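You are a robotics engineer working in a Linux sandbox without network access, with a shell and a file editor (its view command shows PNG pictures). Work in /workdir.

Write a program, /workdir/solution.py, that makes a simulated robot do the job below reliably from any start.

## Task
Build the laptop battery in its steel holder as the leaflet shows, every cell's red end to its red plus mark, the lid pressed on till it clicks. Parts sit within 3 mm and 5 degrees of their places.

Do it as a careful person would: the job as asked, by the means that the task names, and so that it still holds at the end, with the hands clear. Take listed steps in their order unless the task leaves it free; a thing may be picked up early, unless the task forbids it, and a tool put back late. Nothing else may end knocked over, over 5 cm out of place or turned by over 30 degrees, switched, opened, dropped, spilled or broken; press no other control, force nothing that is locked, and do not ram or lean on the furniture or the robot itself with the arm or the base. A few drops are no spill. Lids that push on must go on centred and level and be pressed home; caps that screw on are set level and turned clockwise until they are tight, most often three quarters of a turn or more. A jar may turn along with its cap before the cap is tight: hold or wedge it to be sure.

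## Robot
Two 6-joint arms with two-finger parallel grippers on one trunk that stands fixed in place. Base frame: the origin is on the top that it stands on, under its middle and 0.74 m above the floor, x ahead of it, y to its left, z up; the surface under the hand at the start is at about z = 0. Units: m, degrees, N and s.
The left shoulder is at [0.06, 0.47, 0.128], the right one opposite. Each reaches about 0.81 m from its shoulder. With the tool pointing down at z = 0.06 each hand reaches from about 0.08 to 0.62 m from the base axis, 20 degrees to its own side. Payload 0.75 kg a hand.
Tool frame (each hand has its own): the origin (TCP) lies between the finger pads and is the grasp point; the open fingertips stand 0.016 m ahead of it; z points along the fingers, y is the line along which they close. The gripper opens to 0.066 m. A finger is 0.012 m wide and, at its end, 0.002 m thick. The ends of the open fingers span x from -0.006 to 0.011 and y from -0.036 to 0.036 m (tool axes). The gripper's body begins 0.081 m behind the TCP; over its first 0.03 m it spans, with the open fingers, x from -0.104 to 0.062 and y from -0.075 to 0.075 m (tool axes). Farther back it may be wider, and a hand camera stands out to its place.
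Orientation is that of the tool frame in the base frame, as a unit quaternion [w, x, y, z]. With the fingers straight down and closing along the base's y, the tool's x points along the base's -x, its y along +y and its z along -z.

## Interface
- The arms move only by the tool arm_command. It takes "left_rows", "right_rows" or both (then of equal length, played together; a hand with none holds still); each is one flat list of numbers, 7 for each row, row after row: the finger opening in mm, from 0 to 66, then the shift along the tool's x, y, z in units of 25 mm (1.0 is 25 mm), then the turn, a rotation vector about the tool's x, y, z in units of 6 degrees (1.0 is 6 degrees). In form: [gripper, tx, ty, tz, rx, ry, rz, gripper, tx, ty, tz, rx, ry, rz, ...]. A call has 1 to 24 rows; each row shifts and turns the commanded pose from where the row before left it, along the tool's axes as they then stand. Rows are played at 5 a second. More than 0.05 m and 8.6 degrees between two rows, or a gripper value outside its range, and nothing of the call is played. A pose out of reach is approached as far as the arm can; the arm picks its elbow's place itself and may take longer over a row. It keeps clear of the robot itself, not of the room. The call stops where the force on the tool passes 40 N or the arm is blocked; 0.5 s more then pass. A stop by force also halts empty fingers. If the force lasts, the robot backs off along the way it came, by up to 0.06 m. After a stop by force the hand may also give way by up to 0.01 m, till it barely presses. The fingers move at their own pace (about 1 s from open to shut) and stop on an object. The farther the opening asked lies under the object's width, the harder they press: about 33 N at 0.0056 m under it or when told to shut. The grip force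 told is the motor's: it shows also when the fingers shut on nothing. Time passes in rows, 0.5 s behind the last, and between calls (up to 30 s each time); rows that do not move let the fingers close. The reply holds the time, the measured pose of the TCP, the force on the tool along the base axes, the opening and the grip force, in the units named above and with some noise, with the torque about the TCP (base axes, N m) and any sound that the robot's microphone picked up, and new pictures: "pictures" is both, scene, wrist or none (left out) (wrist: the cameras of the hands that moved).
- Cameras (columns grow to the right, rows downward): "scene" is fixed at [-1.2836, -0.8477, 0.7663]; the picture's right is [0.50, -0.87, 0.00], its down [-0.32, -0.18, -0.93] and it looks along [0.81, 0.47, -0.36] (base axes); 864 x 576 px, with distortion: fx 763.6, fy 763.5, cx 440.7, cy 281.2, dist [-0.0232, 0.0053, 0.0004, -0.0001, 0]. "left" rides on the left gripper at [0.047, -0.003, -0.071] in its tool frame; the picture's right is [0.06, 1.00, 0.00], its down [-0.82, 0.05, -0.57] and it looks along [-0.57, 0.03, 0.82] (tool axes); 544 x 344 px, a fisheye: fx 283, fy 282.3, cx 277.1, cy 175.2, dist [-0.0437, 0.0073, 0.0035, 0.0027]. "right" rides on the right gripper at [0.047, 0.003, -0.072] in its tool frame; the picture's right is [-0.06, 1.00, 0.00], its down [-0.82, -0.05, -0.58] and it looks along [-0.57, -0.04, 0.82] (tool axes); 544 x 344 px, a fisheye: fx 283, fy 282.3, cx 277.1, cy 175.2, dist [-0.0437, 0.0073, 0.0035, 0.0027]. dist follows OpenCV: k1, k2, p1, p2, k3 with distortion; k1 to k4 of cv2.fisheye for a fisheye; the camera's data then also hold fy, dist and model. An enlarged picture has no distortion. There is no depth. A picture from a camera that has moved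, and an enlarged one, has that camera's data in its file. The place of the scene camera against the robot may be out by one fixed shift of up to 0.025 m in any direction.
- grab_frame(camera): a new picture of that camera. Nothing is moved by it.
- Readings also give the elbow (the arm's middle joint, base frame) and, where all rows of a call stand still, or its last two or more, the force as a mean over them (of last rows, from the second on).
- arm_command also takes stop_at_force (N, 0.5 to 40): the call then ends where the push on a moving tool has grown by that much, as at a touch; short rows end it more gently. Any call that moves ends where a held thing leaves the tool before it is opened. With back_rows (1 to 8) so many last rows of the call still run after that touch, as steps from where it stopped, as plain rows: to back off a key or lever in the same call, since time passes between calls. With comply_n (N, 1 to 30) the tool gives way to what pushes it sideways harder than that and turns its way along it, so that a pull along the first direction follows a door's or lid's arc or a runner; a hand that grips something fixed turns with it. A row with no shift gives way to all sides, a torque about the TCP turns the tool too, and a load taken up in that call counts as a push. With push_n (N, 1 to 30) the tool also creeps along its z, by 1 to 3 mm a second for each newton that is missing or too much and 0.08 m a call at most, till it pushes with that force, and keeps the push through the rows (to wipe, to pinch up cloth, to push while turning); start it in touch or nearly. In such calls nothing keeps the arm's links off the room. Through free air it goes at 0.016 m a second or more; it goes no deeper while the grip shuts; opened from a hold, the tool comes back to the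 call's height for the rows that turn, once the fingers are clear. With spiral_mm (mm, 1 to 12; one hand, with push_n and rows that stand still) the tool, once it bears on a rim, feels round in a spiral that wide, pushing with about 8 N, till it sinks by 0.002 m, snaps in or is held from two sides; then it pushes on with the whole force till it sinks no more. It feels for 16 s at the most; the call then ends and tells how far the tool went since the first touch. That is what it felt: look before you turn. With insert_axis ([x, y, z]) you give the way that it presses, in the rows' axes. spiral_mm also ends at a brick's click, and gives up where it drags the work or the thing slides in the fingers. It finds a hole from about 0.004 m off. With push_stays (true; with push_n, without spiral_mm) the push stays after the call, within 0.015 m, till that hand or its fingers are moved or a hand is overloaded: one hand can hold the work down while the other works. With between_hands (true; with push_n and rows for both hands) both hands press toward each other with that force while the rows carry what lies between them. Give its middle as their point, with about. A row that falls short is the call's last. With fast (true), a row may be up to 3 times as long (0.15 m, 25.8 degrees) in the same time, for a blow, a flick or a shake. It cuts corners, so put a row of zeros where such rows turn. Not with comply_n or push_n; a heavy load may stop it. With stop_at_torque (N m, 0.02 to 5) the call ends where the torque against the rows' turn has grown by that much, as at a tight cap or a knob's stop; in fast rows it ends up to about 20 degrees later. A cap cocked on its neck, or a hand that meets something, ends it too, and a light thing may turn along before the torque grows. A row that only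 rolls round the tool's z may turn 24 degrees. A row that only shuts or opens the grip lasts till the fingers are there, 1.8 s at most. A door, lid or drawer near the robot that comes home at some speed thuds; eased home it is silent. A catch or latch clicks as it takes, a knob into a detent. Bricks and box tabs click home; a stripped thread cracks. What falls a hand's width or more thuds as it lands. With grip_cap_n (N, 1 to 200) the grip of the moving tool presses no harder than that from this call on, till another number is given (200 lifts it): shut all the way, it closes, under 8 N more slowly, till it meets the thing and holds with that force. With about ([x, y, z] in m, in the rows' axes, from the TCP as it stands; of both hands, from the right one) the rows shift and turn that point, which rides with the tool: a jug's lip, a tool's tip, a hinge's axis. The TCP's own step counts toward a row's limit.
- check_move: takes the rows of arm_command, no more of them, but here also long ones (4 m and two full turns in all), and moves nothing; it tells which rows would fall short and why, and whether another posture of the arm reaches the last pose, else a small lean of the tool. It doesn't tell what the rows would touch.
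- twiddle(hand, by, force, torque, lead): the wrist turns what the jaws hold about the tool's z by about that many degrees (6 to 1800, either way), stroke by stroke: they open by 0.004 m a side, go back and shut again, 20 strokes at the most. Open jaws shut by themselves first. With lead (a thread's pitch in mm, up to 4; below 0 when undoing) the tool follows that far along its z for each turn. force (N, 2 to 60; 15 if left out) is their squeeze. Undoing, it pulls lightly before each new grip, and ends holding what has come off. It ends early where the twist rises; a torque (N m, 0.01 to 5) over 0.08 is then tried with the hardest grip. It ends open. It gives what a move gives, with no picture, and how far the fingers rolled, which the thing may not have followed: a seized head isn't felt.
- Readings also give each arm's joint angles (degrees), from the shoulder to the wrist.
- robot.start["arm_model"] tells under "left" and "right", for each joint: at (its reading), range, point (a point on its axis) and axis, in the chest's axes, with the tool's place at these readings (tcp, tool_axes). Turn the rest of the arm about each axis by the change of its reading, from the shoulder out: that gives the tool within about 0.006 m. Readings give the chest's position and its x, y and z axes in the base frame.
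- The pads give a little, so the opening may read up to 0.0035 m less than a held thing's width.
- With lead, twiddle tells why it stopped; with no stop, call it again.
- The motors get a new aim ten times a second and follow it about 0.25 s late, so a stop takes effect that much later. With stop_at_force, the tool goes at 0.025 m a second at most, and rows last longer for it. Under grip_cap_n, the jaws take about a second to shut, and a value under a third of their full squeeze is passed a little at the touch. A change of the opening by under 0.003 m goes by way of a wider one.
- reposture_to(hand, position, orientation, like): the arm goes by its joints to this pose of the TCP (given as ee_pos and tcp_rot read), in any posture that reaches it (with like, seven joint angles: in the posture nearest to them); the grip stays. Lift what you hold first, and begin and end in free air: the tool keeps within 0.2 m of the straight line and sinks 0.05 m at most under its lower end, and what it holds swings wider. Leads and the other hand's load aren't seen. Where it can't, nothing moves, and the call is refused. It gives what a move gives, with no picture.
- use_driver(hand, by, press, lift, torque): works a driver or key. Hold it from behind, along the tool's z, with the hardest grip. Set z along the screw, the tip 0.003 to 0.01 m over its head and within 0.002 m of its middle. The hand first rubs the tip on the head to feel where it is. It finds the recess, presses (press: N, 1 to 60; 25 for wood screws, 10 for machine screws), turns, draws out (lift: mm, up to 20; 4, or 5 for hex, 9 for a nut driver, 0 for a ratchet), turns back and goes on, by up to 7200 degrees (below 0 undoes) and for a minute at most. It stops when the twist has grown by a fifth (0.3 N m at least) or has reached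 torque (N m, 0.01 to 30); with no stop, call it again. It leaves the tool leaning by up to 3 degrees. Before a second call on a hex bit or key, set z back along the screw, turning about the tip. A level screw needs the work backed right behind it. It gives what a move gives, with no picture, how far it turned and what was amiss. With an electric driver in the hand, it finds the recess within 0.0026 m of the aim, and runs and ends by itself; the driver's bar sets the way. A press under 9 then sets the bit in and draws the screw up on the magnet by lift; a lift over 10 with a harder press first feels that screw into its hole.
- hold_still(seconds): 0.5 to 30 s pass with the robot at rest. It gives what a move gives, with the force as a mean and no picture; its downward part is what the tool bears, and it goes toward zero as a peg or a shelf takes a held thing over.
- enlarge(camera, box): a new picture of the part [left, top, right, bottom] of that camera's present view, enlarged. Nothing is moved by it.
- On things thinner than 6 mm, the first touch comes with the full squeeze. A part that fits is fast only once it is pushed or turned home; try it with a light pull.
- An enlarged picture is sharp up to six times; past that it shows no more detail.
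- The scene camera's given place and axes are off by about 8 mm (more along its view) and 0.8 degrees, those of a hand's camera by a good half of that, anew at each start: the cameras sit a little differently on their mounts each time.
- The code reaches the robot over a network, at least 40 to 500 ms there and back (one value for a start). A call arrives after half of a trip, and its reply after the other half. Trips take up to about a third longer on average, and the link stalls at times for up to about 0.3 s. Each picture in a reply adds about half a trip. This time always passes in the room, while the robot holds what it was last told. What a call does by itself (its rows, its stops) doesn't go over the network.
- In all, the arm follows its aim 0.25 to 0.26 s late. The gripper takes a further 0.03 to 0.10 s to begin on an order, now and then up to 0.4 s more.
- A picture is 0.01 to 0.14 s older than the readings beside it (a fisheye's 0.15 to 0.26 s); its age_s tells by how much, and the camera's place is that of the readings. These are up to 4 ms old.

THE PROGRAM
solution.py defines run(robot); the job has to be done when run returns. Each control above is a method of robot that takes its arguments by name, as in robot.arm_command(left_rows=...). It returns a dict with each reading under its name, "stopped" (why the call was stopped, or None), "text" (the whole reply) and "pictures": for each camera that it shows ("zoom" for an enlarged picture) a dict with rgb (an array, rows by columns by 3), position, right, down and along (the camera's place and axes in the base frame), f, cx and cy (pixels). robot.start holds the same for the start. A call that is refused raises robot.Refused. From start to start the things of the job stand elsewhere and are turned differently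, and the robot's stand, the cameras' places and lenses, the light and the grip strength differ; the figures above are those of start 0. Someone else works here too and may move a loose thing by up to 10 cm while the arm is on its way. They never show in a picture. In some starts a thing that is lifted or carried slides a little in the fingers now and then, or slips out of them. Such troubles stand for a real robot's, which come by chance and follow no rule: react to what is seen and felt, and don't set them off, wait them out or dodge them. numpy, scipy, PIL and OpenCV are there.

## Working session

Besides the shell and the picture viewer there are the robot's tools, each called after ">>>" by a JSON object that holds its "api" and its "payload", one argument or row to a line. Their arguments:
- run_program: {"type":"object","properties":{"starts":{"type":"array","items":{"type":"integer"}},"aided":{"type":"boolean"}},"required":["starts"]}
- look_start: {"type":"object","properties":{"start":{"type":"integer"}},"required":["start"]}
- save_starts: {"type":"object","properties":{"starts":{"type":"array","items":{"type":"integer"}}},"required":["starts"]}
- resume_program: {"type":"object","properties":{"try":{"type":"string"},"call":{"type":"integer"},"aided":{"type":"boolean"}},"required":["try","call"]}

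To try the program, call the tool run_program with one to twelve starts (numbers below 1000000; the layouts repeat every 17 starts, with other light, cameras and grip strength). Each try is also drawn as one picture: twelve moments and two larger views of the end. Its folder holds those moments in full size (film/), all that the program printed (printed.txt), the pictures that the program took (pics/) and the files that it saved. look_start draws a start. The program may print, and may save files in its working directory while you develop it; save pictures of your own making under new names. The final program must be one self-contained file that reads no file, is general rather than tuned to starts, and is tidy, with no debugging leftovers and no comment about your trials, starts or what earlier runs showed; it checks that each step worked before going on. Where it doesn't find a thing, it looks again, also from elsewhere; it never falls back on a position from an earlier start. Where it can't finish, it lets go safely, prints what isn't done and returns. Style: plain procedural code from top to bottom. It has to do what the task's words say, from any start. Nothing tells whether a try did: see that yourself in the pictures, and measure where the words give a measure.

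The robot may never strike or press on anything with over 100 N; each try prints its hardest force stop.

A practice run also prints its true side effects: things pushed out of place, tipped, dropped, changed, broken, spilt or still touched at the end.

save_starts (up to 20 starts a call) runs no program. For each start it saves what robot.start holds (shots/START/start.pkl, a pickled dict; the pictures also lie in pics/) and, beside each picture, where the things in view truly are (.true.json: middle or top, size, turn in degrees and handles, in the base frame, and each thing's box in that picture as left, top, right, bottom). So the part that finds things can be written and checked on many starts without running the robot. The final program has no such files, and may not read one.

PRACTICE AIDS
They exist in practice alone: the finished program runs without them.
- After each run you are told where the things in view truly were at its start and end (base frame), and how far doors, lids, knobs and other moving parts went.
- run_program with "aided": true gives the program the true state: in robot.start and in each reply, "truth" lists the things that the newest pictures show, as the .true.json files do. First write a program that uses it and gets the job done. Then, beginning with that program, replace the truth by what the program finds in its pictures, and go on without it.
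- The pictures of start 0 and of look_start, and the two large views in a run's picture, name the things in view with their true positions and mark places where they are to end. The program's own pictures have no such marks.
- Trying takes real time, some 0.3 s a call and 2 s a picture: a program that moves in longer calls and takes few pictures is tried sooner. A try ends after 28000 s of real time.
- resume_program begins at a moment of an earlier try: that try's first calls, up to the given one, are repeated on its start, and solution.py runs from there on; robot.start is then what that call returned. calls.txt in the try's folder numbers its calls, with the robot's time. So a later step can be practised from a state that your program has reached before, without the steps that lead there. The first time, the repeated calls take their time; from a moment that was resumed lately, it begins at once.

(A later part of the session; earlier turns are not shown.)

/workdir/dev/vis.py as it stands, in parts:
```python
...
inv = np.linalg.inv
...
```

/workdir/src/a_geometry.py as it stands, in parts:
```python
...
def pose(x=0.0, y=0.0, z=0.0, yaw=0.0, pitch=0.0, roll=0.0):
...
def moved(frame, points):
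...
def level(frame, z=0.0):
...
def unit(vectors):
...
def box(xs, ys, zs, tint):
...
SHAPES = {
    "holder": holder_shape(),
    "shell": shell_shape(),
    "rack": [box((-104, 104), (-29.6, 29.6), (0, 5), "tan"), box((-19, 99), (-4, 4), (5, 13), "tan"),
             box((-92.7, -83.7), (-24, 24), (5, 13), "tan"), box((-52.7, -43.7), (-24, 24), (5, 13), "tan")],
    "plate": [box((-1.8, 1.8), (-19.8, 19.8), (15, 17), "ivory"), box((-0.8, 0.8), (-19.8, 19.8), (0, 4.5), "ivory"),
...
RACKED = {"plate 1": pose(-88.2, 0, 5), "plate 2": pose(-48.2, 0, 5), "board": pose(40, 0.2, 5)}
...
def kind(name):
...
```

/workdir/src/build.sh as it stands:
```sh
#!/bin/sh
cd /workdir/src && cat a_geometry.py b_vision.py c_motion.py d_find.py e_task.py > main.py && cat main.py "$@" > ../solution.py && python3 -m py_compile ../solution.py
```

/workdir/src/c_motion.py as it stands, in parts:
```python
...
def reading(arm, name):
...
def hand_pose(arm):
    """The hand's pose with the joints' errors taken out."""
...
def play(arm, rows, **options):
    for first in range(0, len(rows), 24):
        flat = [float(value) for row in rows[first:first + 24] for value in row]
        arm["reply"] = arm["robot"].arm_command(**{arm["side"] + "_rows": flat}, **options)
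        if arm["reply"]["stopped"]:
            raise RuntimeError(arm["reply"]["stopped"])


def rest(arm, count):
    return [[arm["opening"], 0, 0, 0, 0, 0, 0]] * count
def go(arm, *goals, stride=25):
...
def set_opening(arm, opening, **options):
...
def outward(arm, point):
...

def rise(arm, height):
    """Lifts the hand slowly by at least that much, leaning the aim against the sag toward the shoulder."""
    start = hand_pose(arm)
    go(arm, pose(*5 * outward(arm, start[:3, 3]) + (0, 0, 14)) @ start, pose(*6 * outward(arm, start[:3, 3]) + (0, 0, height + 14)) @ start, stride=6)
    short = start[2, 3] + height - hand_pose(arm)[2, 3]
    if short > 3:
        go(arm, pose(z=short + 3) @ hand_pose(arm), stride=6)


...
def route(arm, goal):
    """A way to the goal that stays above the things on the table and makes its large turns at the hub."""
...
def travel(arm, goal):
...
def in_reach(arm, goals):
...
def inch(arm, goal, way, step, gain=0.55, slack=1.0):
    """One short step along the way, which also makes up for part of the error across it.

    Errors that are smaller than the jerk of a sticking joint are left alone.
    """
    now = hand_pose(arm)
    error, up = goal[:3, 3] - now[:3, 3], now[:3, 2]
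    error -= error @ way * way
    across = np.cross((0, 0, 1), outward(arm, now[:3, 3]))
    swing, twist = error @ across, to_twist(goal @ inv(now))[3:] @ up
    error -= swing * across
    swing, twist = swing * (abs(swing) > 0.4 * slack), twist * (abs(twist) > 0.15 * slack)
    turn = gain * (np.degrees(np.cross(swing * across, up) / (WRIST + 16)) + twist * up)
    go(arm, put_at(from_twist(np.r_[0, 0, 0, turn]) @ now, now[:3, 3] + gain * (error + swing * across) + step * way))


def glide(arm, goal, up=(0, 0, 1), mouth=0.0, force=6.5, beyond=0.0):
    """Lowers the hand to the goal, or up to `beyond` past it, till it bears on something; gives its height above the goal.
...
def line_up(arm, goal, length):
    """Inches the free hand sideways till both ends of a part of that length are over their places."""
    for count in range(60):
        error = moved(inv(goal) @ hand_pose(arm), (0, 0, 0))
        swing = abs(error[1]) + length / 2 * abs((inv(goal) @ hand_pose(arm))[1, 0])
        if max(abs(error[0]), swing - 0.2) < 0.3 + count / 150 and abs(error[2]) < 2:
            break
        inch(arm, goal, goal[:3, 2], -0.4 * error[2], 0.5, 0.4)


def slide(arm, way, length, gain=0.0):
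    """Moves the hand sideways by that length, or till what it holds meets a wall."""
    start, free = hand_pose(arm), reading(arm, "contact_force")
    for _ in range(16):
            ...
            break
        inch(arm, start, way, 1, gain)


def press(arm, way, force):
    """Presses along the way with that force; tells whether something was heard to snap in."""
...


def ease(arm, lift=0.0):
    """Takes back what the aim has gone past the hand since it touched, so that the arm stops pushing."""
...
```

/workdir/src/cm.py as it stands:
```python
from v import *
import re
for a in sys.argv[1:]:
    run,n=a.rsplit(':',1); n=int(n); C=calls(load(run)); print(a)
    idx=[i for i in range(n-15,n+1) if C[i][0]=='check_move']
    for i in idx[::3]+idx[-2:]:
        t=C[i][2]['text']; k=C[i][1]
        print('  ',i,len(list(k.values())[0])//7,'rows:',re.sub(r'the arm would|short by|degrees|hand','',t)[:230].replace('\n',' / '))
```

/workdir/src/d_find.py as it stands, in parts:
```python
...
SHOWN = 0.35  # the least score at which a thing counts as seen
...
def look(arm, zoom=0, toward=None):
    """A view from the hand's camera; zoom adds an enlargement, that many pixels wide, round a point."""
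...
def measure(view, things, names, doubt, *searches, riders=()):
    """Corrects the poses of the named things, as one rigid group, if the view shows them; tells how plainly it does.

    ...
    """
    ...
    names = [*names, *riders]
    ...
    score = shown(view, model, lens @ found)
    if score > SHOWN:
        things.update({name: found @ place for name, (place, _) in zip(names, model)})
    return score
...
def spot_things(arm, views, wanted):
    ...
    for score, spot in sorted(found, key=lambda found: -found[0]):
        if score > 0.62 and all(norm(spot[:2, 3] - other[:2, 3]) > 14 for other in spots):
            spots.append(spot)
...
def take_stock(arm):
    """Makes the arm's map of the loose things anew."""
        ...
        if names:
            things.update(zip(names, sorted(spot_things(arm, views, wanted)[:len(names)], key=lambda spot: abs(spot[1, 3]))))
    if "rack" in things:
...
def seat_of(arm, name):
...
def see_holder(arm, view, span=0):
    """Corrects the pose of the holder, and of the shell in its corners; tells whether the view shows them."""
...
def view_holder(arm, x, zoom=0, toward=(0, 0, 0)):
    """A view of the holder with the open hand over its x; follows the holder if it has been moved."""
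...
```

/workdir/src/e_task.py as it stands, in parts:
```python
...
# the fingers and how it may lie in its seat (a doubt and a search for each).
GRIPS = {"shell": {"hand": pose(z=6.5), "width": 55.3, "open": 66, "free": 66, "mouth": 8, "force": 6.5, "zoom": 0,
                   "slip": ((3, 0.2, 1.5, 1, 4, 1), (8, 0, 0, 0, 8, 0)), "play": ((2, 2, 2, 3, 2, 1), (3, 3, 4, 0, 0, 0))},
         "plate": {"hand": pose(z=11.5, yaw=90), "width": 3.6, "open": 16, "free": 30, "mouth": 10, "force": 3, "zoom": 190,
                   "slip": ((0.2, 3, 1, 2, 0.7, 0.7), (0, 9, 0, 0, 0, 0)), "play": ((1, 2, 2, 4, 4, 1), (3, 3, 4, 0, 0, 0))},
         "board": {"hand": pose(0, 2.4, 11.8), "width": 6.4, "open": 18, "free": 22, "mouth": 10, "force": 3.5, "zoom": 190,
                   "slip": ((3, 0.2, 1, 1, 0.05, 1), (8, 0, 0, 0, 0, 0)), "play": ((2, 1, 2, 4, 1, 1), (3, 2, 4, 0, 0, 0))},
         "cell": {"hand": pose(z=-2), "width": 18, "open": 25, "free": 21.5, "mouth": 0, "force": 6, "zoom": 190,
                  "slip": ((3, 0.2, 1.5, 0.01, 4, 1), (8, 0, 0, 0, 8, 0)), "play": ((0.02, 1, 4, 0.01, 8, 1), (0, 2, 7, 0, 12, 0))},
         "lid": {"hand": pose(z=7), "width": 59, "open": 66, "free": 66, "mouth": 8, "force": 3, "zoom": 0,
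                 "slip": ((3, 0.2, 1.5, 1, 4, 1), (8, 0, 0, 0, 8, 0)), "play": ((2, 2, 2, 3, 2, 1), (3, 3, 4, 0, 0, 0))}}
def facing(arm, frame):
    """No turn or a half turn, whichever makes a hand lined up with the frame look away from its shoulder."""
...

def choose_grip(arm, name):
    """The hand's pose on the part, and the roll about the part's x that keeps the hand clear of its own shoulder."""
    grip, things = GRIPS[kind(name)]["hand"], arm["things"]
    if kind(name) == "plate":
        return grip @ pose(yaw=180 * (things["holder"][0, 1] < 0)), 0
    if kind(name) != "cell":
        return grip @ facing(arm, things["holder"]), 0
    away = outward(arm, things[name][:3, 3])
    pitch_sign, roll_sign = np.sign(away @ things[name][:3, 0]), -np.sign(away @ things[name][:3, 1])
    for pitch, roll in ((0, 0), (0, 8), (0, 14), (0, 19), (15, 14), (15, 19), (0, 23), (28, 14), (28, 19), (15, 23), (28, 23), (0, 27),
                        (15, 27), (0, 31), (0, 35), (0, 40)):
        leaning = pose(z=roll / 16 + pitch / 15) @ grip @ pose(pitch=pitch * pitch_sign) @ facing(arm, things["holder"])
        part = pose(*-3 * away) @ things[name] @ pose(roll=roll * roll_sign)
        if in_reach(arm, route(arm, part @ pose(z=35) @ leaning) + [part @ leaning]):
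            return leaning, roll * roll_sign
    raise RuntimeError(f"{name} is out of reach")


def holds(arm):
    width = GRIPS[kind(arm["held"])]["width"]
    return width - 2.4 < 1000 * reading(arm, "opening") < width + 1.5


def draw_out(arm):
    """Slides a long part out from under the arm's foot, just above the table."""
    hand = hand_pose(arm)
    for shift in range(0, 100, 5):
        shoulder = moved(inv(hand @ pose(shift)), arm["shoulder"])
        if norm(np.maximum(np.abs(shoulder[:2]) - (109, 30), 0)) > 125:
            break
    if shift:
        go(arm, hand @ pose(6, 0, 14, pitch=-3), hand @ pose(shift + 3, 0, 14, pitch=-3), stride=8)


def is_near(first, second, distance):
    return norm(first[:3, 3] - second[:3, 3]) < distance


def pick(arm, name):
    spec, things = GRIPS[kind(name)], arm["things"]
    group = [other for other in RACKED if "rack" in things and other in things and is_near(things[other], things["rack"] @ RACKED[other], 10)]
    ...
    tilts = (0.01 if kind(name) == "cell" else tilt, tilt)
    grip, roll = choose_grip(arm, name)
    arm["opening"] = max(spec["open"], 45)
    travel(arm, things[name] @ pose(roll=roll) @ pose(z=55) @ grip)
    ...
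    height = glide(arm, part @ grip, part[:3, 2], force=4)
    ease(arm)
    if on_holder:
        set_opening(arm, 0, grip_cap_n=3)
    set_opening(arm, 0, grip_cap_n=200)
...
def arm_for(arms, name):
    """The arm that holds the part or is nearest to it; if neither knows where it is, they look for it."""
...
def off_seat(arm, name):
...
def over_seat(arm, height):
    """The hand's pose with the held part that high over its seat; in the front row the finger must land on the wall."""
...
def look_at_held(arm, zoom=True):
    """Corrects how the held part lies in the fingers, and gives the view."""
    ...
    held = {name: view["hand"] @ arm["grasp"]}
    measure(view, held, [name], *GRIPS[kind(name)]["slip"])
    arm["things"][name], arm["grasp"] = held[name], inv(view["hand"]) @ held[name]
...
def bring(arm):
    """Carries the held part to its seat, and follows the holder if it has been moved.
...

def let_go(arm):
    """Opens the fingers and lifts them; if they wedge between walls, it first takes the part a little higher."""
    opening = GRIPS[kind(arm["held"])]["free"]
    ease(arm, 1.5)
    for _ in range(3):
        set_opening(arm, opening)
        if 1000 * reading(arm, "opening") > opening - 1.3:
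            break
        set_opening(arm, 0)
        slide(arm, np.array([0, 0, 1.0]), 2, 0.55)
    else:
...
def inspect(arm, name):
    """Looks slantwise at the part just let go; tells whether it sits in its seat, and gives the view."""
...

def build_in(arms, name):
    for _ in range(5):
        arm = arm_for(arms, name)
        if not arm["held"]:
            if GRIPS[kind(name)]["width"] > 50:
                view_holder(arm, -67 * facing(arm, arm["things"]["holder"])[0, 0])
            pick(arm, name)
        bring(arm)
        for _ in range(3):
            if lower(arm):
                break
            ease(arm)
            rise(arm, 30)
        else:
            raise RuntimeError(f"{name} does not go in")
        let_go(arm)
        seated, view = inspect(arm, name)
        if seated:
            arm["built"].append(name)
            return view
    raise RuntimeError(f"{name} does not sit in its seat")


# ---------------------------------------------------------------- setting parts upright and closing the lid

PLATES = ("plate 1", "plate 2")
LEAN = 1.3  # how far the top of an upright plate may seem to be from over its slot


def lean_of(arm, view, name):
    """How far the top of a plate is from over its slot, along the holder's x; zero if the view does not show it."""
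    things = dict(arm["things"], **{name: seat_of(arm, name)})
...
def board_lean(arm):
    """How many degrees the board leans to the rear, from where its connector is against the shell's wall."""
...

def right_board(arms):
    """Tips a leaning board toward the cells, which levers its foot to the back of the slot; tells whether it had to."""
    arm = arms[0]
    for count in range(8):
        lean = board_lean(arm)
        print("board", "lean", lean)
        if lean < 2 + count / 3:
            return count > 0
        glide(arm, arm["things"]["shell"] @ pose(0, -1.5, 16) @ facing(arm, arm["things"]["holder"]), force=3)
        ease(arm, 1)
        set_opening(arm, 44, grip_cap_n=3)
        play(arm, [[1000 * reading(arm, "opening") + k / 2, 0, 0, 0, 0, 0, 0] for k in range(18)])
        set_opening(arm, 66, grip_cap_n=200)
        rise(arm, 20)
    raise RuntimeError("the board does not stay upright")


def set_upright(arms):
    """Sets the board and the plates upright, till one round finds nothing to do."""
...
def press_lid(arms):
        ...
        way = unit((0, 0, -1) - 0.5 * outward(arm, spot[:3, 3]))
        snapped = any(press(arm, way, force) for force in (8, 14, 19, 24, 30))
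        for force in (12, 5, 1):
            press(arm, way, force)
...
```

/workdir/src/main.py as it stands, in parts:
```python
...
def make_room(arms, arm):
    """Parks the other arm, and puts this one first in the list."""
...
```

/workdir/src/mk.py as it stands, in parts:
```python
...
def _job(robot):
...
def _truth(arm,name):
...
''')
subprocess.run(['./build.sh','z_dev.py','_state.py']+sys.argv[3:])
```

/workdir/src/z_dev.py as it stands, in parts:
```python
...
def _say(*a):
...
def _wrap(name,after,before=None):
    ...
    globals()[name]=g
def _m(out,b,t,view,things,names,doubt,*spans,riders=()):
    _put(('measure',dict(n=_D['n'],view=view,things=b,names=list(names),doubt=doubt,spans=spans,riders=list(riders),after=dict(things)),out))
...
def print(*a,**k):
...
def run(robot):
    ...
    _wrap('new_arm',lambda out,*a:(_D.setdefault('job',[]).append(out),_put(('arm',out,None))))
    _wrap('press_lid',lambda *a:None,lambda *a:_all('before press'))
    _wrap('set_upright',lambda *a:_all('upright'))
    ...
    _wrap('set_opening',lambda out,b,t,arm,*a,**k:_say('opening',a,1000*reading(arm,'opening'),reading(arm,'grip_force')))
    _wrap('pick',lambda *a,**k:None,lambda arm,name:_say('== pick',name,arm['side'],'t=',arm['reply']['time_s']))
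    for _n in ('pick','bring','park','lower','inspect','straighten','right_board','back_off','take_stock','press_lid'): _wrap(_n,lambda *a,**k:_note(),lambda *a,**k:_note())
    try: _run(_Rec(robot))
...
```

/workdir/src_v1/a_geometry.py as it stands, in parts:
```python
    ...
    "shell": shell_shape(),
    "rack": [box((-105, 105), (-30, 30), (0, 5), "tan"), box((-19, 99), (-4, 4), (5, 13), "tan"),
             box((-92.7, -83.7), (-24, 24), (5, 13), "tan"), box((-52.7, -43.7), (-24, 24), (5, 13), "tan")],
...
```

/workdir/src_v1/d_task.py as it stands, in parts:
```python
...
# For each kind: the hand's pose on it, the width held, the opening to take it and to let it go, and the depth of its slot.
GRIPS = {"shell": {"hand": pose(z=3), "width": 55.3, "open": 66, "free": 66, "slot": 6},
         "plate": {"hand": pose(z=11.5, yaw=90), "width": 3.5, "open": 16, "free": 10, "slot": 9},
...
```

View /workdir/pics/m1.png

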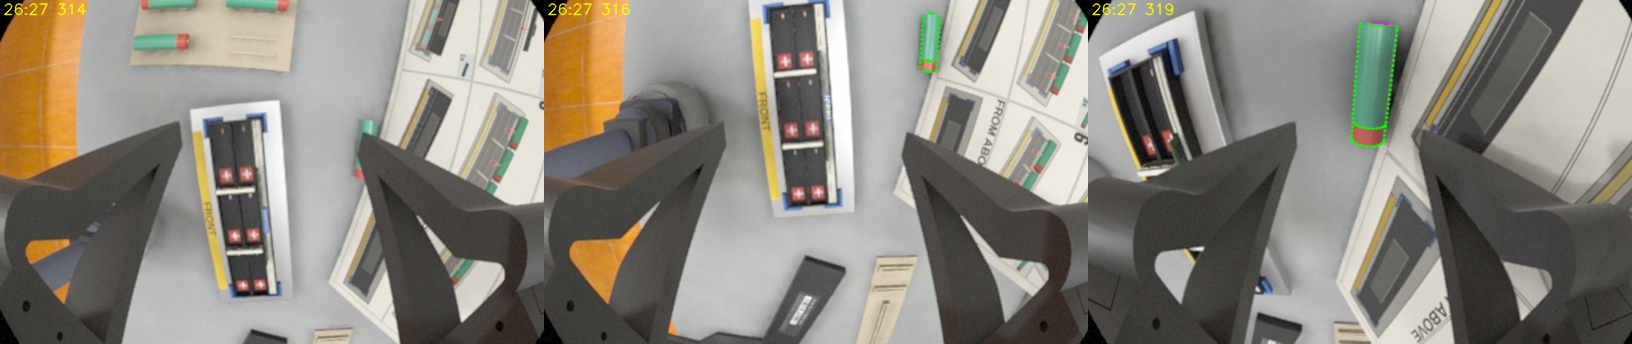

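```bash
cd /workdir && cp -r src src_v4 && cd src && python3 - <<'E'
import re
def sub(f,a,b):
    s=open(f).read(); assert s.count(a)==1,(f,a,s.count(a)); open(f,'w').write(s.replace(a,b))
def fn(f,name,b):
    s=open(f).read(); m=re.search(r'^def %s\(.*?(?=^def |^# ---|^[A-Z]+ = |\Z)'%name,s,re.S|re.M); open(f,'w').write(s[:m.start()]+(b.strip('\n')+'\n\n\n' if b else '')+s[m.end():])
open('ed.py','w').write('''import re
def sub(f,a,b):
    s=open(f).read(); assert s.count(a)==1,(f,a,s.count(a)); open(f,'w').write(s.replace(a,b))
def fn(f,name,b):
    s=open(f).read(); m=re.search(r'^def %s\\(.*?(?=^def |^# ---|^[A-Z]+ = |\\Z)'%name,s,re.S|re.M); open(f,'w').write(s[:m.start()]+(b.strip('\\n')+'\\n\\n\\n' if b else '')+s[m.end():])
''')
sub('a_geometry.py','box((-104, 104), (-29.6, 29.6), (0, 5), "tan")','box((-105, 105), (-30, 30), (0, 5), "tan")')
sub('c_motion.py','''            raise RuntimeError(arm["reply"]["stopped"])
''','''            raise RuntimeError(arm["reply"]["stopped"])
        if "leant on" in arm["reply"]["text"]:
            raise RuntimeError("an arm has touched something")
''')
sub('c_motion.py','''gain * (error + swing * across) + step * way))
''','''gain * (error + swing * across) + step * way))
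    if "out of reach" in arm["reply"]["text"]:
        raise RuntimeError("the hand cannot get there")
''')
sub('c_motion.py','''    for count in range(60):
        error''','''    for count in range(40):
        error''')
sub('c_motion.py','''< 0.3 + count / 150 and abs(error[2]) < 2:
            break
        inch(arm, goal, goal[:3, 2], -0.4 * error[2], 0.5, 0.4)
''','''< 0.35 + count / 50 and -1.3 < error[2] < 2:
            break
        inch(arm, goal, goal[:3, 2], -0.4 * error[2], 0.45, 0.4)
    arm["strain"] = np.zeros(6)
''')
sub('c_motion.py','inch(arm, start, way, 1, gain)','inch(arm, start, way, max(1, length / 10), gain)')
sub('c_motion.py','''def press(arm''','''def drag(arm, spot, way, length):
    """Presses the shut fingers on what lies at the spot, and draws it that far along the way."""
    ahead = way * np.sign(way @ outward(arm, spot))
    goal = pose(*spot, np.degrees(np.arctan2(ahead[1], ahead[0])), 10)
    arm["opening"] = 0
    travel(arm, pose(z=32) @ goal)
    glide(arm, goal, force=4, beyond=8)
    slide(arm, way, length)
    ease(arm)
    rise(arm, 25)


def press(arm''')
sub('d_find.py','riders=()):','riders=(), least=SHOWN):')
sub('d_find.py','if score > SHOWN:','if score > least:')
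sub('d_find.py','''        if score > 0.62 and all(''','''        on_holder = np.all(np.abs(moved(inv(arm["things"]["holder"]), spot[:3, 3])[:2]) < (140, 65))
        if score > (0.78 if wanted == "cell" and not on_holder else 0.62) and all(''')
sub('d_find.py','key=lambda spot: abs(spot[1, 3]))))','key=lambda spot: -from_shoulder(arm, spot))))')
sub('c_motion.py','''def rise(arm''','''def from_shoulder(arm, frame):
    return norm(frame[:2, 3] - arm["shoulder"][:2])


def rise(arm''')
sub('e_task.py','"hand": pose(z=6.5)','"hand": pose(z=3)')
sub('e_task.py','"hand": pose(z=11.5, yaw=90)','"hand": pose(z=10.5, yaw=90)')
sub('e_task.py','"hand": pose(0, 2.4, 11.8)','"hand": pose(0, 2.4, 11.2)')
sub('e_task.py','"hand": pose(z=-2)','"hand": pose(z=-4.5)')
sub('e_task.py','"hand": pose(z=7)','"hand": pose(z=3.5)')
fn('e_task.py','choose_grip','''
def choose_grip(arm, name):
    """The hand's pose on the part and the roll about the part's x that keeps the hand clear of the robot; None if none does."""
    grip, things = GRIPS[kind(name)]["hand"], arm["things"]
    grip = grip @ (pose(yaw=180 * (things["holder"][0, 1] < 0)) if kind(name) == "plate" else facing(arm, things["holder"]))
    by_shoulder = from_shoulder(arm, things[name]) < 200
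    if kind(name) != "cell" and not by_shoulder:
        return grip, 0
    away = outward(arm, things[name][:3, 3]) if by_shoulder else unit(things[name][:3, 3] * (1, 1, 0))
    for lean in (0, 7, 14, 20) if kind(name) == "cell" else (0,):
        roll = -lean * np.sign(away @ things[name][:3, 1])
        part, shallower = pose(*-6 * away) @ things[name] @ pose(roll=roll), pose(z=lean / 7) @ grip
        if in_reach(arm, route(arm, part @ pose(z=35) @ shallower) + [part @ shallower]):
            return shallower, roll
    return None


def draw_nearer(arm, name):
    """Draws a part, or the rack that it is in, a little away from the arm's foot."""
    things = arm["things"]
    if from_shoulder(arm, things[name]) > 200:
        raise RuntimeError(f"{name} is out of reach")
    middle, way = things[name][:3, 3], outward(arm, things[name][:3, 3])
    axis = things[name][:3, int(kind(name) == "cell")]
    spot = middle + 75 * axis * np.sign(axis @ way) + (0, 0, {"cell": -9, "lid": 14}.get(kind(name), 2))
    if name in RACKED and "rack" in things:
        spot = moved(things["rack"], (-68, 0, 5))
    drag(arm, spot, way, np.clip(172 - from_shoulder(arm, things[name]), 20, 32))


def roll_free(arm, name):
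    """Rolls a cell that lies against something a little toward the open table."""
    things = arm["things"]
    middle, across = things[name][:3, 3], level(things[name])[:3, 1]
    away = things["holder"][:3, 3] - middle
    for other in {"holder", "lid", "rack"} & set(things):
        local, body = moved(inv(things[other]), middle), SHAPES[other][0]["points"]
        gap = local - np.clip(local, body.min(0), body.max(0))
        if norm(gap) < 22:
            away = things[other][:3, :3] @ gap
    way = across * np.sign(across @ away)
    drag(arm, middle - 2 * way + (0, 0, 9), way, 18)
''')
sub('e_task.py','def pick(arm, name):','def pick(arm, name, grip, roll):')
sub('e_task.py','''    grip, roll = choose_grip(arm, name)
''','')
sub('e_task.py','''    ease(arm)
    if on_holder:
''','''    ease(arm, 1.5)
    if kind(name) == "cell" and height + grip[2, 3] > 0.5 and not on_holder:
        rise(arm, 25)
        roll_free(arm, name)
        raise RuntimeError(f"the fingers do not get round {name}")
    if on_holder:
''')
sub('e_task.py','''*GRIPS[kind(name)]["slip"])''','''*GRIPS[kind(name)]["slip"], least=0.2)''')
fn('e_task.py','lower','''
def lower(arm, slack):
    """Lowers the held part into its seat; tells whether it went in, but for the slack."""
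    name = arm["held"]
    spec = GRIPS[kind(name)]
    go(arm, over_seat(arm, 34 if kind(name) == "cell" else 27), stride=10)
    view = look_at_held(arm)
    if spec["width"] < 50:
        see_holder(arm, view)
    if name == "lid":
        # It centres itself from just over the rim; in the fingers it would jolt the shell and tip the plates.
        glide(arm, over_seat(arm, spec["mouth"] + 1), force=spec["force"])
        look_at_held(arm)
        line_up(arm, over_seat(arm, spec["mouth"]), 218)
        set_opening(arm, spec["free"])
        return True
    height = glide(arm, over_seat(arm, 0), mouth=spec["mouth"], force=spec["force"], beyond=3)
    if kind(name) != "cell":
        return height < slack
    look_at_held(arm)
    off = off_seat(arm, name)
    print(name, "held", off.round(1))
    return off[2] < 8 + slack and abs(off[4]) < 12


def open_fingers(arm):
    """Opens the fingers round the held part; if they wedge between walls, it first takes the part a little higher."""
    opening = GRIPS[kind(arm["held"])]["free"]
    ease(arm, 1.5)
    for _ in range(3):
        set_opening(arm, opening, grip_cap_n=200)
        if 1000 * reading(arm, "opening") > opening - 1.3:
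            return
        set_opening(arm, 0)
        slide(arm, np.array([0, 0, 1.0]), 2, 0.55)
    set_opening(arm, opening)


def bed_cell(arm, name):
    """Lets the cell sink into its bay; if one end stays on a rib, it slides the cell toward its low end."""
    open_fingers(arm)
    arm["things"][name] = seat = seat_of(arm, name)
    score = measure(look(arm, 200, moved(hand_pose(arm), (-15, 0, -5))), arm["things"], [name], *GRIPS["cell"]["play"])
    pitch = off_seat(arm, name)[4]
    print(name, "bedded", score, off_seat(arm, name).round(1))
    if abs(pitch) > 2:
        set_opening(arm, 0, grip_cap_n=15)
        slide(arm, np.sign(pitch) * seat[:3, 0], 3.5)
''')
fn('e_task.py','let_go','''
def let_go(arm):
    open_fingers(arm)
    arm["held"] = None
    rise(arm, 25)
''')
fn('e_task.py','build_in','''
def build_in(arms, name):
    for _ in range(6):
        arm = arm_for(arms, name)
        if not arm["held"]:
            grip = choose_grip(arm, name)
            if not grip:
                draw_nearer(arm, name)
                take_stock(arm)
                continue
            if GRIPS[kind(name)]["width"] > 50:
                view_holder(arm, -67 * facing(arm, arm["things"]["holder"])[0, 0])
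            pick(arm, name, *grip)
        bring(arm)
        # A part that has slid down in the fingers lands early, so the slack grows from try to try.
        for slack in (2.4, 3, 3.6, 4.2, 4.8, 5.4):
            if lower(arm, slack):
                break
            ease(arm)
            rise(arm, 30)
        else:
            raise RuntimeError(f"{name} does not go in")
        if kind(name) == "cell":
            bed_cell(arm, name)
        let_go(arm)
        seated, view = inspect(arm, name)
        if seated:
            arm["built"].append(name)
            return view
    raise RuntimeError(f"{name} does not sit in its seat")
''')
fn('e_task.py','right_board','''
def right_board(arms):
    """Tips a leaning board toward the cells with one finger, which levers its foot to the back of the slot, and eases it back."""
    arm = arms[0]
    for count in range(8):
        lean = board_lean(arm)
        print("board", "lean", lean)
        if lean < 1.2 + count / 4:
            return
        shell = arm["things"]["shell"]
        glide(arm, shell @ pose(0, -2.5, 16) @ facing(arm, shell), force=3)
        ease(arm, 3)
        slide(arm, -shell[:3, 1], 9 + moved(inv(arm["things"]["holder"]), hand_pose(arm)[:3, 3])[1])
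        print("board", "pushed", moved(inv(arm["things"]["holder"]), hand_pose(arm)[:3, 3]).round(1))
        go(arm, pose(*16 * shell[:3, 1] + (0, 0, 2)) @ hand_pose(arm), stride=0.35)
        rise(arm, 20)
    raise RuntimeError("the board does not stay upright")
''')
sub('e_task.py','(8, 14, 19, 24, 30)','(10, 19, 24, 30)')
sub('e_task.py','(12, 5, 1)','(8, 1)')
sub('z_dev.py','riders=()):','riders=(),least=0):')
sub('z_dev.py',"lambda arm,name:_say('== pick',name,arm['side'],","lambda arm,name,g,roll:_say('== pick',name,arm['side'],'roll',roll,'d=%d'%from_shoulder(arm,arm['things'][name]),")
sub('z_dev.py',"    _wrap('press_lid',lambda *a:None","    _wrap('drag',lambda *a:None,lambda arm,*a:_say('PRINT drag',*a))\n    _wrap('press_lid',lambda *a:None")
sub('z_dev.py',"('pick','bring',","('choose_grip','pick','bring',")
E
./build.sh z_dev.py
```

```text
(no output)
```

>>> {"api": "run_program", "payload": {
  "starts": [22,23,25,26],
  "aided": true
}}

```text
start 22: the program ran to its end; ended at 3525 s after 2266 calls; force stops 0; side effects: none; picture: runs/030_start22/film.png
truly, at the start (base frame, m): steel battery holder middle [0.129, 0.031, 0.009], turned -89.0 degrees; lower battery shell middle [0.002, -0.3, 0.006], turned -89.0 degrees; contact plate middle [0.225, -0.195, 0.014], turned -99.0 degrees; contact plate middle [0.218, -0.235, 0.014], turned -99.0 degrees; protection board middle [0.207, -0.322, 0.013], turned -99.0 degrees; lithium cell middle [0.002, 0.343, 0.014], turned 1.0 degrees; lithium cell middle [0.003, 0.293, 0.014], turned -179.0 degrees; lithium cell middle [0.004, 0.243, 0.014], turned 1.0 degrees; lithium cell middle [0.102, 0.345, 0.014], turned 1.0 degrees; lithium cell middle [0.103, 0.295, 0.014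], turned 1.0 degrees; lithium cell middle [0.104, 0.245, 0.014], turned -179.0 degrees; battery lid middle [0.112, -0.256, 0.007], turned -89.0 degrees; leaflet middle [0.381, -0.01, 0.133], turned -87.0 degrees; slotted parts rack middle [0.211, -0.282, 0.007], turned -99.0 degrees; cell rack middle [0.053, 0.294, 0.004], turned -89.0 degrees
truly, at the end (base frame, m): steel battery holder middle [0.129, 0.031, 0.009], turned -89.0 degrees; lower battery shell middle [0.129, 0.031, 0.018], turned -89.0 degrees; contact plate middle [0.124, 0.067, 0.023], turned -89.0 degrees; contact plate middle [0.124, -0.005, 0.023], turned -89.0 degrees; protection board middle [0.151, 0.032, 0.022], turned -89.0 degrees; lithium cell middle [-0.003, 0.331, 0.014], turned 3.0 degrees; lithium cell middle [0.133, 0.104, 0.023], turned -89.0 degrees; lithium cell middle [0.136, -0.041, 0.023], turned -89.0 degrees; lithium cell middle [0.097, 0.336, 0.014], turned 3.0 degrees; lithium cell middle [0.114, -0.041, 0.023], turned -89.0 degrees; lithium cell middle [0.135, 0.031, 0.023], turned -89.0 degrees; battery lid middle [0.112, -0.256, 0.007], turned -89.0 degrees; slotted parts rack middle [0.206, -0.29, 0.007], turned -99.0 degrees; cell rack middle [0.049, 0.284, 0.004], turned -87.0 degrees; leaflet middle [0.381, -0.01, 0.133], turned -87.0 degrees

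start 23: the program ran to its end; ended at 2908 s after 2186 calls; force stops 0; side effects: none; picture: runs/030_start23/film.png
truly, at the start (base frame, m): steel battery holder middle [0.122, 0.022, 0.009], turned -88.0 degrees; lower battery shell middle [-0.007, -0.288, 0.006], turned -77.0 degrees; contact plate middle [0.235, -0.228, 0.014], turned -103.0 degrees; contact plate middle [0.226, -0.266, 0.014], turned -103.0 degrees; protection board middle [0.208, -0.353, 0.013], turned -103.0 degrees; lithium cell middle [0.024, 0.341, 0.014], turned -6.0 degrees; lithium cell middle [0.019, 0.292, 0.014], turned 174.0 degrees; lithium cell middle [0.013, 0.242, 0.014], turned -6.0 degrees; lithium cell middle [0.124, 0.33, 0.014], turned -6.0 degrees; lithium cell middle [0.118, 0.281, 0.014], turned -6.0 degrees; lithium cell middle [0.113, 0.231, 0.014], turned 174.0 degrees; battery lid middle [0.11, -0.259, 0.007], turned -91.0 degrees; slotted parts rack middle [0.215, -0.313, 0.007], turned -103.0 degrees
truly, at the end (base frame, m): steel battery holder middle [0.122, 0.022, 0.009], turned -88.0 degrees; lower battery shell middle [0.122, 0.022, 0.018], turned -88.0 degrees; contact plate middle [0.116, 0.058, 0.023], turned -88.0 degrees; contact plate middle [0.118, -0.014, 0.023], turned -88.0 degrees; protection board middle [0.144, 0.024, 0.022], turned -88.0 degrees; lithium cell middle [0.021, 0.336, 0.014], turned -5.0 degrees; lithium cell middle [0.109, -0.05, 0.023], turned -88.0 degrees; lithium cell middle [0.129, 0.022, 0.023], turned -88.0 degrees; lithium cell middle [0.106, 0.021, 0.023], turned -88.0 degrees; lithium cell middle [0.125, 0.095, 0.023], turned -87.0 degrees; lithium cell middle [0.132, -0.049, 0.023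], turned -88.0 degrees; battery lid middle [0.11, -0.259, 0.007], turned -91.0 degrees; slotted parts rack middle [0.211, -0.318, 0.007], turned -103.0 degrees; cell rack middle [0.067, 0.281, 0.004], turned -95.0 degrees; leaflet middle [0.368, 0.05, 0.133], turned -79.0 degrees

start 25: the program ran to its end; ended at 3852 s after 3089 calls; force stops 0; side effects: none; picture: runs/030_start25/film.png
truly, at the start (base frame, m): steel battery holder middle [0.152, 0.014, 0.009], turned -96.0 degrees; lower battery shell middle [-0.014, -0.284, 0.006], turned -90.0 degrees; contact plate middle [0.189, -0.2, 0.014], turned -68.0 degrees; contact plate middle [0.204, -0.237, 0.014], turned -68.0 degrees; protection board middle [0.239, -0.318, 0.013], turned -68.0 degrees; lithium cell middle [0.052, 0.335, 0.014], turned 5.0 degrees; lithium cell middle [0.056, 0.286, 0.014], turned -175.0 degrees; lithium cell middle [0.06, 0.236, 0.014], turned 5.0 degrees; lithium cell middle [0.151, 0.344, 0.014], turned 5.0 degrees; lithium cell middle [0.156, 0.294, 0.014], turned 5.0 degrees; lithium cell middle [0.16, 0.244, 0.014], turned -175.0 degrees; battery lid middle [0.087, -0.284, 0.007], turned -91.0 degrees; leaflet middle [0.407, -0.081, 0.133], turned -91.0 degrees; cell rack middle [0.106, 0.29, 0.004], turned -85.0 degrees; slotted parts rack middle [0.222, -0.282, 0.007], turned -68.0 degrees
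truly, at the end (base frame, m): steel battery holder middle [0.235, 0.005, 0.009], turned -96.0 degrees; lower battery shell middle [0.235, 0.005, 0.018], turned -96.0 degrees; contact plate middle [0.234, 0.042, 0.022], turned -96.0 degrees; contact plate middle [0.226, -0.03, 0.023], turned -96.0 degrees; protection board middle [0.257, 0.003, 0.022], turned -96.0 degrees; lithium cell middle [0.05, 0.326, 0.014], turned 6.0 degrees; lithium cell middle [0.211, -0.065, 0.023], turned -96.0 degrees; lithium cell middle [0.242, 0.004, 0.023], turned -96.0 degrees; lithium cell middle [0.219, 0.007, 0.023], turned -96.0 degrees; lithium cell middle [0.249, 0.076, 0.023], turned -96.0 degrees; lithium cell middle [0.234, -0.067, 0.023], turned -96.0 degrees; battery lid middle [0.087, -0.284, 0.007], turned -91.0 degrees; slotted parts rack middle [0.219, -0.288, 0.007], turned -68.0 degrees; cell rack middle [0.105, 0.282, 0.004], turned -84.0 degrees; leaflet middle [0.407, -0.081, 0.133], turned -91.0 degrees

start 26: the program ran to its end; ended at 3570 s after 2220 calls; force stops 0; side effects: none; picture: runs/030_start26/film.png
truly, at the start (base frame, m): steel battery holder middle [0.165, -0.052, 0.009], turned 113.0 degrees; lower battery shell middle [0.25, 0.254, 0.006], turned 90.0 degrees; contact plate middle [0.004, 0.128, 0.014], turned 98.0 degrees; contact plate middle [-0.001, 0.168, 0.014], turned 98.0 degrees; protection board middle [-0.015, 0.255, 0.013], turned 98.0 degrees; lithium cell middle [0.179, -0.374, 0.014], turned 166.0 degrees; lithium cell middle [0.191, -0.325, 0.014], turned -14.0 degrees; lithium cell middle [0.203, -0.277, 0.014], turned 166.0 degrees; lithium cell middle [0.082, -0.35, 0.014], turned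 166.0 degrees; lithium cell middle [0.094, -0.301, 0.014], turned 166.0 degrees; lithium cell middle [0.106, -0.253, 0.014], turned -14.0 degrees; battery lid middle [0.1, 0.246, 0.007], turned 83.0 degrees; cell rack middle [0.142, -0.313, 0.004], turned 76.0 degrees; slotted parts rack middle [-0.007, 0.215, 0.007], turned 98.0 degrees
truly, at the end (base frame, m): steel battery holder middle [0.165, -0.052, 0.009], turned 113.0 degrees; lower battery shell middle [0.166, -0.053, 0.018], turned 113.0 degrees; contact plate middle [0.185, -0.084, 0.023], turned 113.0 degrees; contact plate middle [0.156, -0.018, 0.023], turned 113.0 degrees; protection board middle [0.145, -0.061, 0.022], turned 113.0 degrees; lithium cell middle [0.189, -0.366, 0.014], turned 167.0 degrees; lithium cell middle [0.189, -0.121, 0.023], turned 113.0 degrees; lithium cell middle [0.133, 0.011, 0.023], turned 113.0 degrees; lithium cell middle [0.091, -0.343, 0.014], turned 167.0 degrees; lithium cell middle [0.153, 0.02, 0.023], turned 113.0 degrees; lithium cell middle [0.161, -0.055, 0.023], turned 113.0 degrees; battery lid middle [0.1, 0.246, 0.007], turned 83.0 degrees; cell rack middle [0.151, -0.306, 0.004], turned 77.0 degrees; slotted parts rack middle [-0.006, 0.223, 0.007], turned 97.0 degrees
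```

```bash
cd /workdir/src; python3 sm.py 30 | cut -c1-500; grep -h "== pick" ../runs/030_start2[23]/dev.txt | cut -d' ' -f1,4- | cut -c1-40 | tr '\n' ';'; echo; grep -A3 "PRINT drag" ../runs/030_start22/dev.txt | grep -v "^--\|measure\|match" | cut -c1-130 | head -24
```

```text
22 FAIL tilts - - 0,0,7, repicks {'cell 3': 2, 'cell 4': 2} | 560[cell 3]stopped in row 8 (left hand): the held; 639[cell 4]cell 4 is not where it was seen; 992[cell 4]cell 5 does not sit in its seat*****
23 FAIL tilts - - 0,0,7, repicks {} | 955[cell 5]cell 6 does not sit in its seat*****
25 FAIL tilts - - 8,0,7, repicks {'cell 3': 2} | 12[]the holder is not where it was seen; 404[plate 2]plate 1 does not stay upright****; 1835[cell 5]cell 6 does not sit in its seat*****
26 FAIL tilts - - 0,0,7, repicks {'cell 4': 2} | 925[cell 4]cell 5 does not sit in its seat*****
60 shell right roll -0.0 d=181 t= 132.2;114 plate 1 right roll 0 d=324 t= 215.8;244 plate 2 right roll 0 d=286 t= 395.7;337 board right roll 0 d=207 t= 530.9;399 cell 1 left roll 0.0 d=234 t= 75.9;463 cell 2 left roll -0.0 d=229 t= 715.9;535 cell 3 left roll 0.0 d=186 t= 824.3;573 cell 3 left roll -0.0 d=227 t= 890.0;634 cell 4 left roll -0.0 d=179 t= 982.6;652 cell 4 left roll -0.0 d=180 t= 1020.;56 shell right roll -0.0 d=197 t= 113.7;110 plate 1 right roll 0 d=303 t= 185.0;201 plate 2 right roll 0 d=267 t= 300.9;257 board right roll 0.0 d=190 t= 370.7;314 cell 1 left roll -0.0 d=246 t= 62.4;377 cell 2 left roll 0.0 d=233 t= 521.4;447 cell 3 left roll 0.0 d=200 t= 607.2;509 cell 4 left roll 0.0 d=183 t= 686.5;574 cell 5 left roll 20.0 d=156 t= 764.4;
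753 PRINT drag [  3.25 267.73   4.58] [-0.41 -0.91 -0.  ] 32.0
773 glide 18 steps h=0.7 [-0.5 -0.2  0.6  0.9 -1.2 -0.1] [ 0.3 -1.1  5.3]
776 slide 3 steps [ 0.1 -0.2 -0.3] [ 3.1  8.3 19.3]
793 PRINT drag [  3.55 267.69   4.52] [-0.41 -0.91 -0.  ] 32.0
814 glide 19 steps h=0.6 [-0.7 -0.4  0.5  0.5 -0.8 -0.2] [ 0.2  1.6 10.2]
817 slide 3 steps [-0.1 -0.5  0.1] [ 4.2  9.5 19.9]
834 PRINT drag [  3.55 266.83   4.44] [-0.41 -0.91 -0.  ] 31.57984253159347
856 glide 20 steps h=0.7 [ 0.8  0.5  0.8  0.4 -1.  -0.2] [ 0.3  0.8 13. ]
858 slide 2 steps [-0.1 -0.1 -0.2] [ 2.5  7.8 22.3]
875 PRINT drag [  2.98 266.54   4.58] [-0.41 -0.91 -0.  ] 31.130497930168417
896 glide 19 steps h=0.6 [ 0.2  0.2  0.7  0.8 -1.1 -0.1] [0.1 0.4 8.3]
898 slide 2 steps [-0.  -0.1 -0.1] [ 2.9  6.8 19.7]
915 PRINT drag [  3.3  266.43   4.39] [-0.41 -0.91 -0.  ] 31.0941047284704
936 glide 19 steps h=0.8 [-0.1 -0.1  0.8  0.6 -1.4 -0. ] [0.8 1.4 6.5]
938 slide 2 steps [-0.1 -0.1 -0.1] [ 2.5  7.5 19.9]
955 PRINT drag [  3.22 266.33   4.74] [-0.41 -0.91 -0.  ] 30.966196604039197
976 glide 19 steps h=0.6 [-0.2 -0.6  0.5  0.5 -1.2 -0.2] [-1.1  1.3  8.7]
979 slide 3 steps [ 0.  -0.7 -0.2] [ 2.  10.7 21.3]
1007 PRINT drag [  3.31 265.8    4.56] [-0.41 -0.91 -0.  ] 30.48283907169963
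1028 glide 19 steps h=0.7 [-0.2  0.1  0.7  0.3 -1.1 -0. ] [-0.7  0.7  8.3]
1030 slide 2 steps [-0.  -0.2 -0.1] [ 2.   7.5 18.8]
1047 PRINT drag [  2.91 265.73   4.48] [-0.41 -0.91 -0.  ] 30.31959847437119
1068 glide 19 steps h=0.8 [-0.8  0.   0.6  0.7 -0.8 -0.2] [0.6 0.5 8.3]
1071 slide 3 steps [-0.1 -0.3 -0.1] [ 3.5  9.1 19.2]
```

```bash
cd /workdir/src && python3 - <<'E'
from ed import *
sub('c_motion.py','inch(arm, start, way, max(1, length / 10), gain)','inch(arm, start, way, 1, gain)')
fn('c_motion.py','drag','''
def drag(arm, spot, way, length):
    """Sets the shut fingers on what lies at the spot, and draws it that far along the way under a light push."""
    ahead = way * np.sign(way @ outward(arm, spot))
    goal = pose(*spot, np.degrees(np.arctan2(ahead[1], ahead[0])), 10)
    arm["opening"] = 0
    travel(arm, pose(z=32) @ goal)
    glide(arm, goal, force=3, beyond=8)
    for _ in range(int(length / 2) + 12):
        if (hand_pose(arm)[:3, 3] - spot) @ way > length:
            break
        lift = np.clip(0.3 * (reading(arm, "contact_force")[2] - 3), -0.8, 2.5)
        go(arm, pose(*2 * way + (0, 0, lift)) @ hand_pose(arm))
    rise(arm, 25)
''')
E
cat > e9.py <<'E'
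def _run(robot):
    arms=_job(robot); arms.sort(key=lambda a:a['side']!='left'); arm=arms[0]; out=[]
    _wrap('go',lambda o,b,t,arm,*a,**k: out.append('%.0f,%.1f F%.0f'%(from_shoulder(arm,hand_pose(arm)),hand_pose(arm)[2,3],reading(arm,'contact_force')[2])))
    def rep(a,w): _say('R',' | '.join(out[-24::2])); out.clear(); take_stock(a); _say('T',_truth(a,w),[int(from_shoulder(a,v)) for k,v in a['things'].items() if k not in a['built']])
    _say('T',_truth(arm,'cell rack'))
    draw_nearer(arm,'cell 5'); rep(arm,'cell rack')
    draw_nearer(arm,'cell 6'); rep(arm,'cell rack')
    make_room(arms,arms[1]); arm=arms[0]; take_stock(arm); _say('T',arm['things']['lid'][:3,3])
    m=arm['things']['lid'][:3,3]; drag(arm,m+(0,30,14),outward(arm,m),25); rep(arm,'lid'); _say('T',arm['things']['lid'][:3,3])
E
python3 -W ignore mk.py 30:22 753 e9.py; awk '$1>=195 && $1<=410' ../runs/030_start25/dev.txt | grep "PRINT\|glide\|==" | cut -c1-120 | head -30
```

```text
199 glide 25 steps h=1.0 [-0.5 -0.1  1.   0.1 -0.1 -0. ] [-0.1 -4.2  3.7]
205 PRINT plate 1 seated 0.89 [-0.1 -0.8 -0.  -0.5 -4.1  0. ] 0.3 | (-0,-2,z23,t7)
205 PRINT plate 1 lean -1.3 | (-0,-2,z23,t7)
205 == pick plate 2 right roll 0 d=276 t= 304.5
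227 glide 17 steps h=-0.2 [-0.1 -0.1 -0.2  1.  -1.1  0.1] [ 0.5 -0.4  1.3]
254 glide 19 steps h=0.6 [ 0.3 -0.8  0.6  0.8 -0.6  0.2] [0.6 0.6 6.4]
260 PRINT plate 2 seated 0.6 [-0.1  3.4  2.4 -1.1 -0.1  0. ] 2.8 | (-0,-0,z23,t0)
260 PRINT plate 1 lean -1.66 | (-0,-2,z23,t9)
260 PRINT plate 2 lean 1.15 | (-0,-0,z23,t0)
264 PRINT plate 1 lean -1.5 | (-0,-2,z23,t9)
272 glide 7 steps h=-0.7 [-0.7  0.5 -0.7 -0.6  1.1  0. ] [1.7 4.5 0.7]
279 PRINT plate 1 lean 0.24 | (-0,-2,z23,t9)
284 PRINT plate 1 lean -1.42 | (-0,-2,z23,t9)
303 glide 18 steps h=-1.2 [-0.4 -0.  -1.2 -0.5 -0.4  0.1] [ 1.4  1.9 -1.7]
309 PRINT plate 1 lean 0.03 | (1,-2,z22,t9)
314 PRINT plate 1 lean -1.51 | (1,-2,z22,t9)
335 glide 20 steps h=-1.1 [ 0.6 -0.4 -1.1  0.1 -0.8  0. ] [1.3 3.6 0.3]
342 PRINT plate 1 lean 0.35 | (1,-2,z22,t9)
347 PRINT plate 1 lean -1.56 | (1,-2,z22,t9)
366 glide 18 steps h=0.5 [-0.6 -0.   0.5 -0.6 -0.8 -0. ] [1.4 3.8 0.1]
372 PRINT plate 1 lean 0.43 | (1,-2,z22,t8)
377 PRINT plate 1 lean -1.51 | (1,-2,z22,t9)
396 glide 18 steps h=-1.6 [-0.7  0.4 -1.6 -0.2 -0.6  0.1] [1.4 3.7 0.7]
402 PRINT plate 1 lean 1.29 | (1,-2,z22,t5)
404 PRINT trouble plate 1 does not stay upright | 
407 PRINT plate 1 lean -1.47 | (1,-2,z23,t9)
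```

>>> {"api": "resume_program", "payload": {
  "try": "030_start22",
  "call": 753,
  "aided": true
}}

```text
start 22: the program ran to its end; ended at 1432 s after 165 calls; force stops 0; side effects: none; picture: runs/031_start22/film.png
truly, at the start (base frame, m): steel battery holder middle [0.129, 0.031, 0.009], turned -89.0 degrees; lower battery shell middle [0.002, -0.3, 0.006], turned -89.0 degrees; contact plate middle [0.225, -0.195, 0.014], turned -99.0 degrees; contact plate middle [0.218, -0.235, 0.014], turned -99.0 degrees; protection board middle [0.207, -0.322, 0.013], turned -99.0 degrees; lithium cell middle [0.002, 0.343, 0.014], turned 1.0 degrees; lithium cell middle [0.003, 0.293, 0.014], turned -179.0 degrees; lithium cell middle [0.004, 0.243, 0.014], turned 1.0 degrees; lithium cell middle [0.102, 0.345, 0.014], turned 1.0 degrees; lithium cell middle [0.103, 0.295, 0.014], turned 1.0 degrees; lithium cell middle [0.104, 0.245, 0.014], turned -179.0 degrees; battery lid middle [0.112, -0.256, 0.007], turned -89.0 degrees; leaflet middle [0.381, -0.01, 0.133], turned -87.0 degrees; slotted parts rack middle [0.211, -0.282, 0.007], turned -99.0 degrees; cell rack middle [0.053, 0.294, 0.004], turned -89.0 degrees
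truly, at the end (base frame, m): steel battery holder middle [0.129, 0.031, 0.009], turned -89.0 degrees; lower battery shell middle [0.129, 0.031, 0.018], turned -89.0 degrees; contact plate middle [0.124, 0.067, 0.023], turned -89.0 degrees; contact plate middle [0.124, -0.005, 0.023], turned -89.0 degrees; protection board middle [0.151, 0.032, 0.022], turned -89.0 degrees; lithium cell middle [0.004, 0.309, 0.014], turned 0.0 degrees; lithium cell middle [0.133, 0.104, 0.023], turned -89.0 degrees; lithium cell middle [0.136, -0.041, 0.023], turned -89.0 degrees; lithium cell middle [0.102, 0.308, 0.014], turned 0.0 degrees; lithium cell middle [0.114, -0.041, 0.023], turned -89.0 degrees; lithium cell middle [0.135, 0.031, 0.023], turned -89.0 degrees; battery lid middle [0.112, -0.254, 0.007], turned -89.0 degrees; cell rack middle [0.053, 0.258, 0.004], turned -90.0 degrees; leaflet middle [0.381, -0.01, 0.133], turned -87.0 degrees; slotted parts rack middle [0.206, -0.29, 0.007], turned -99.0 degrees
```

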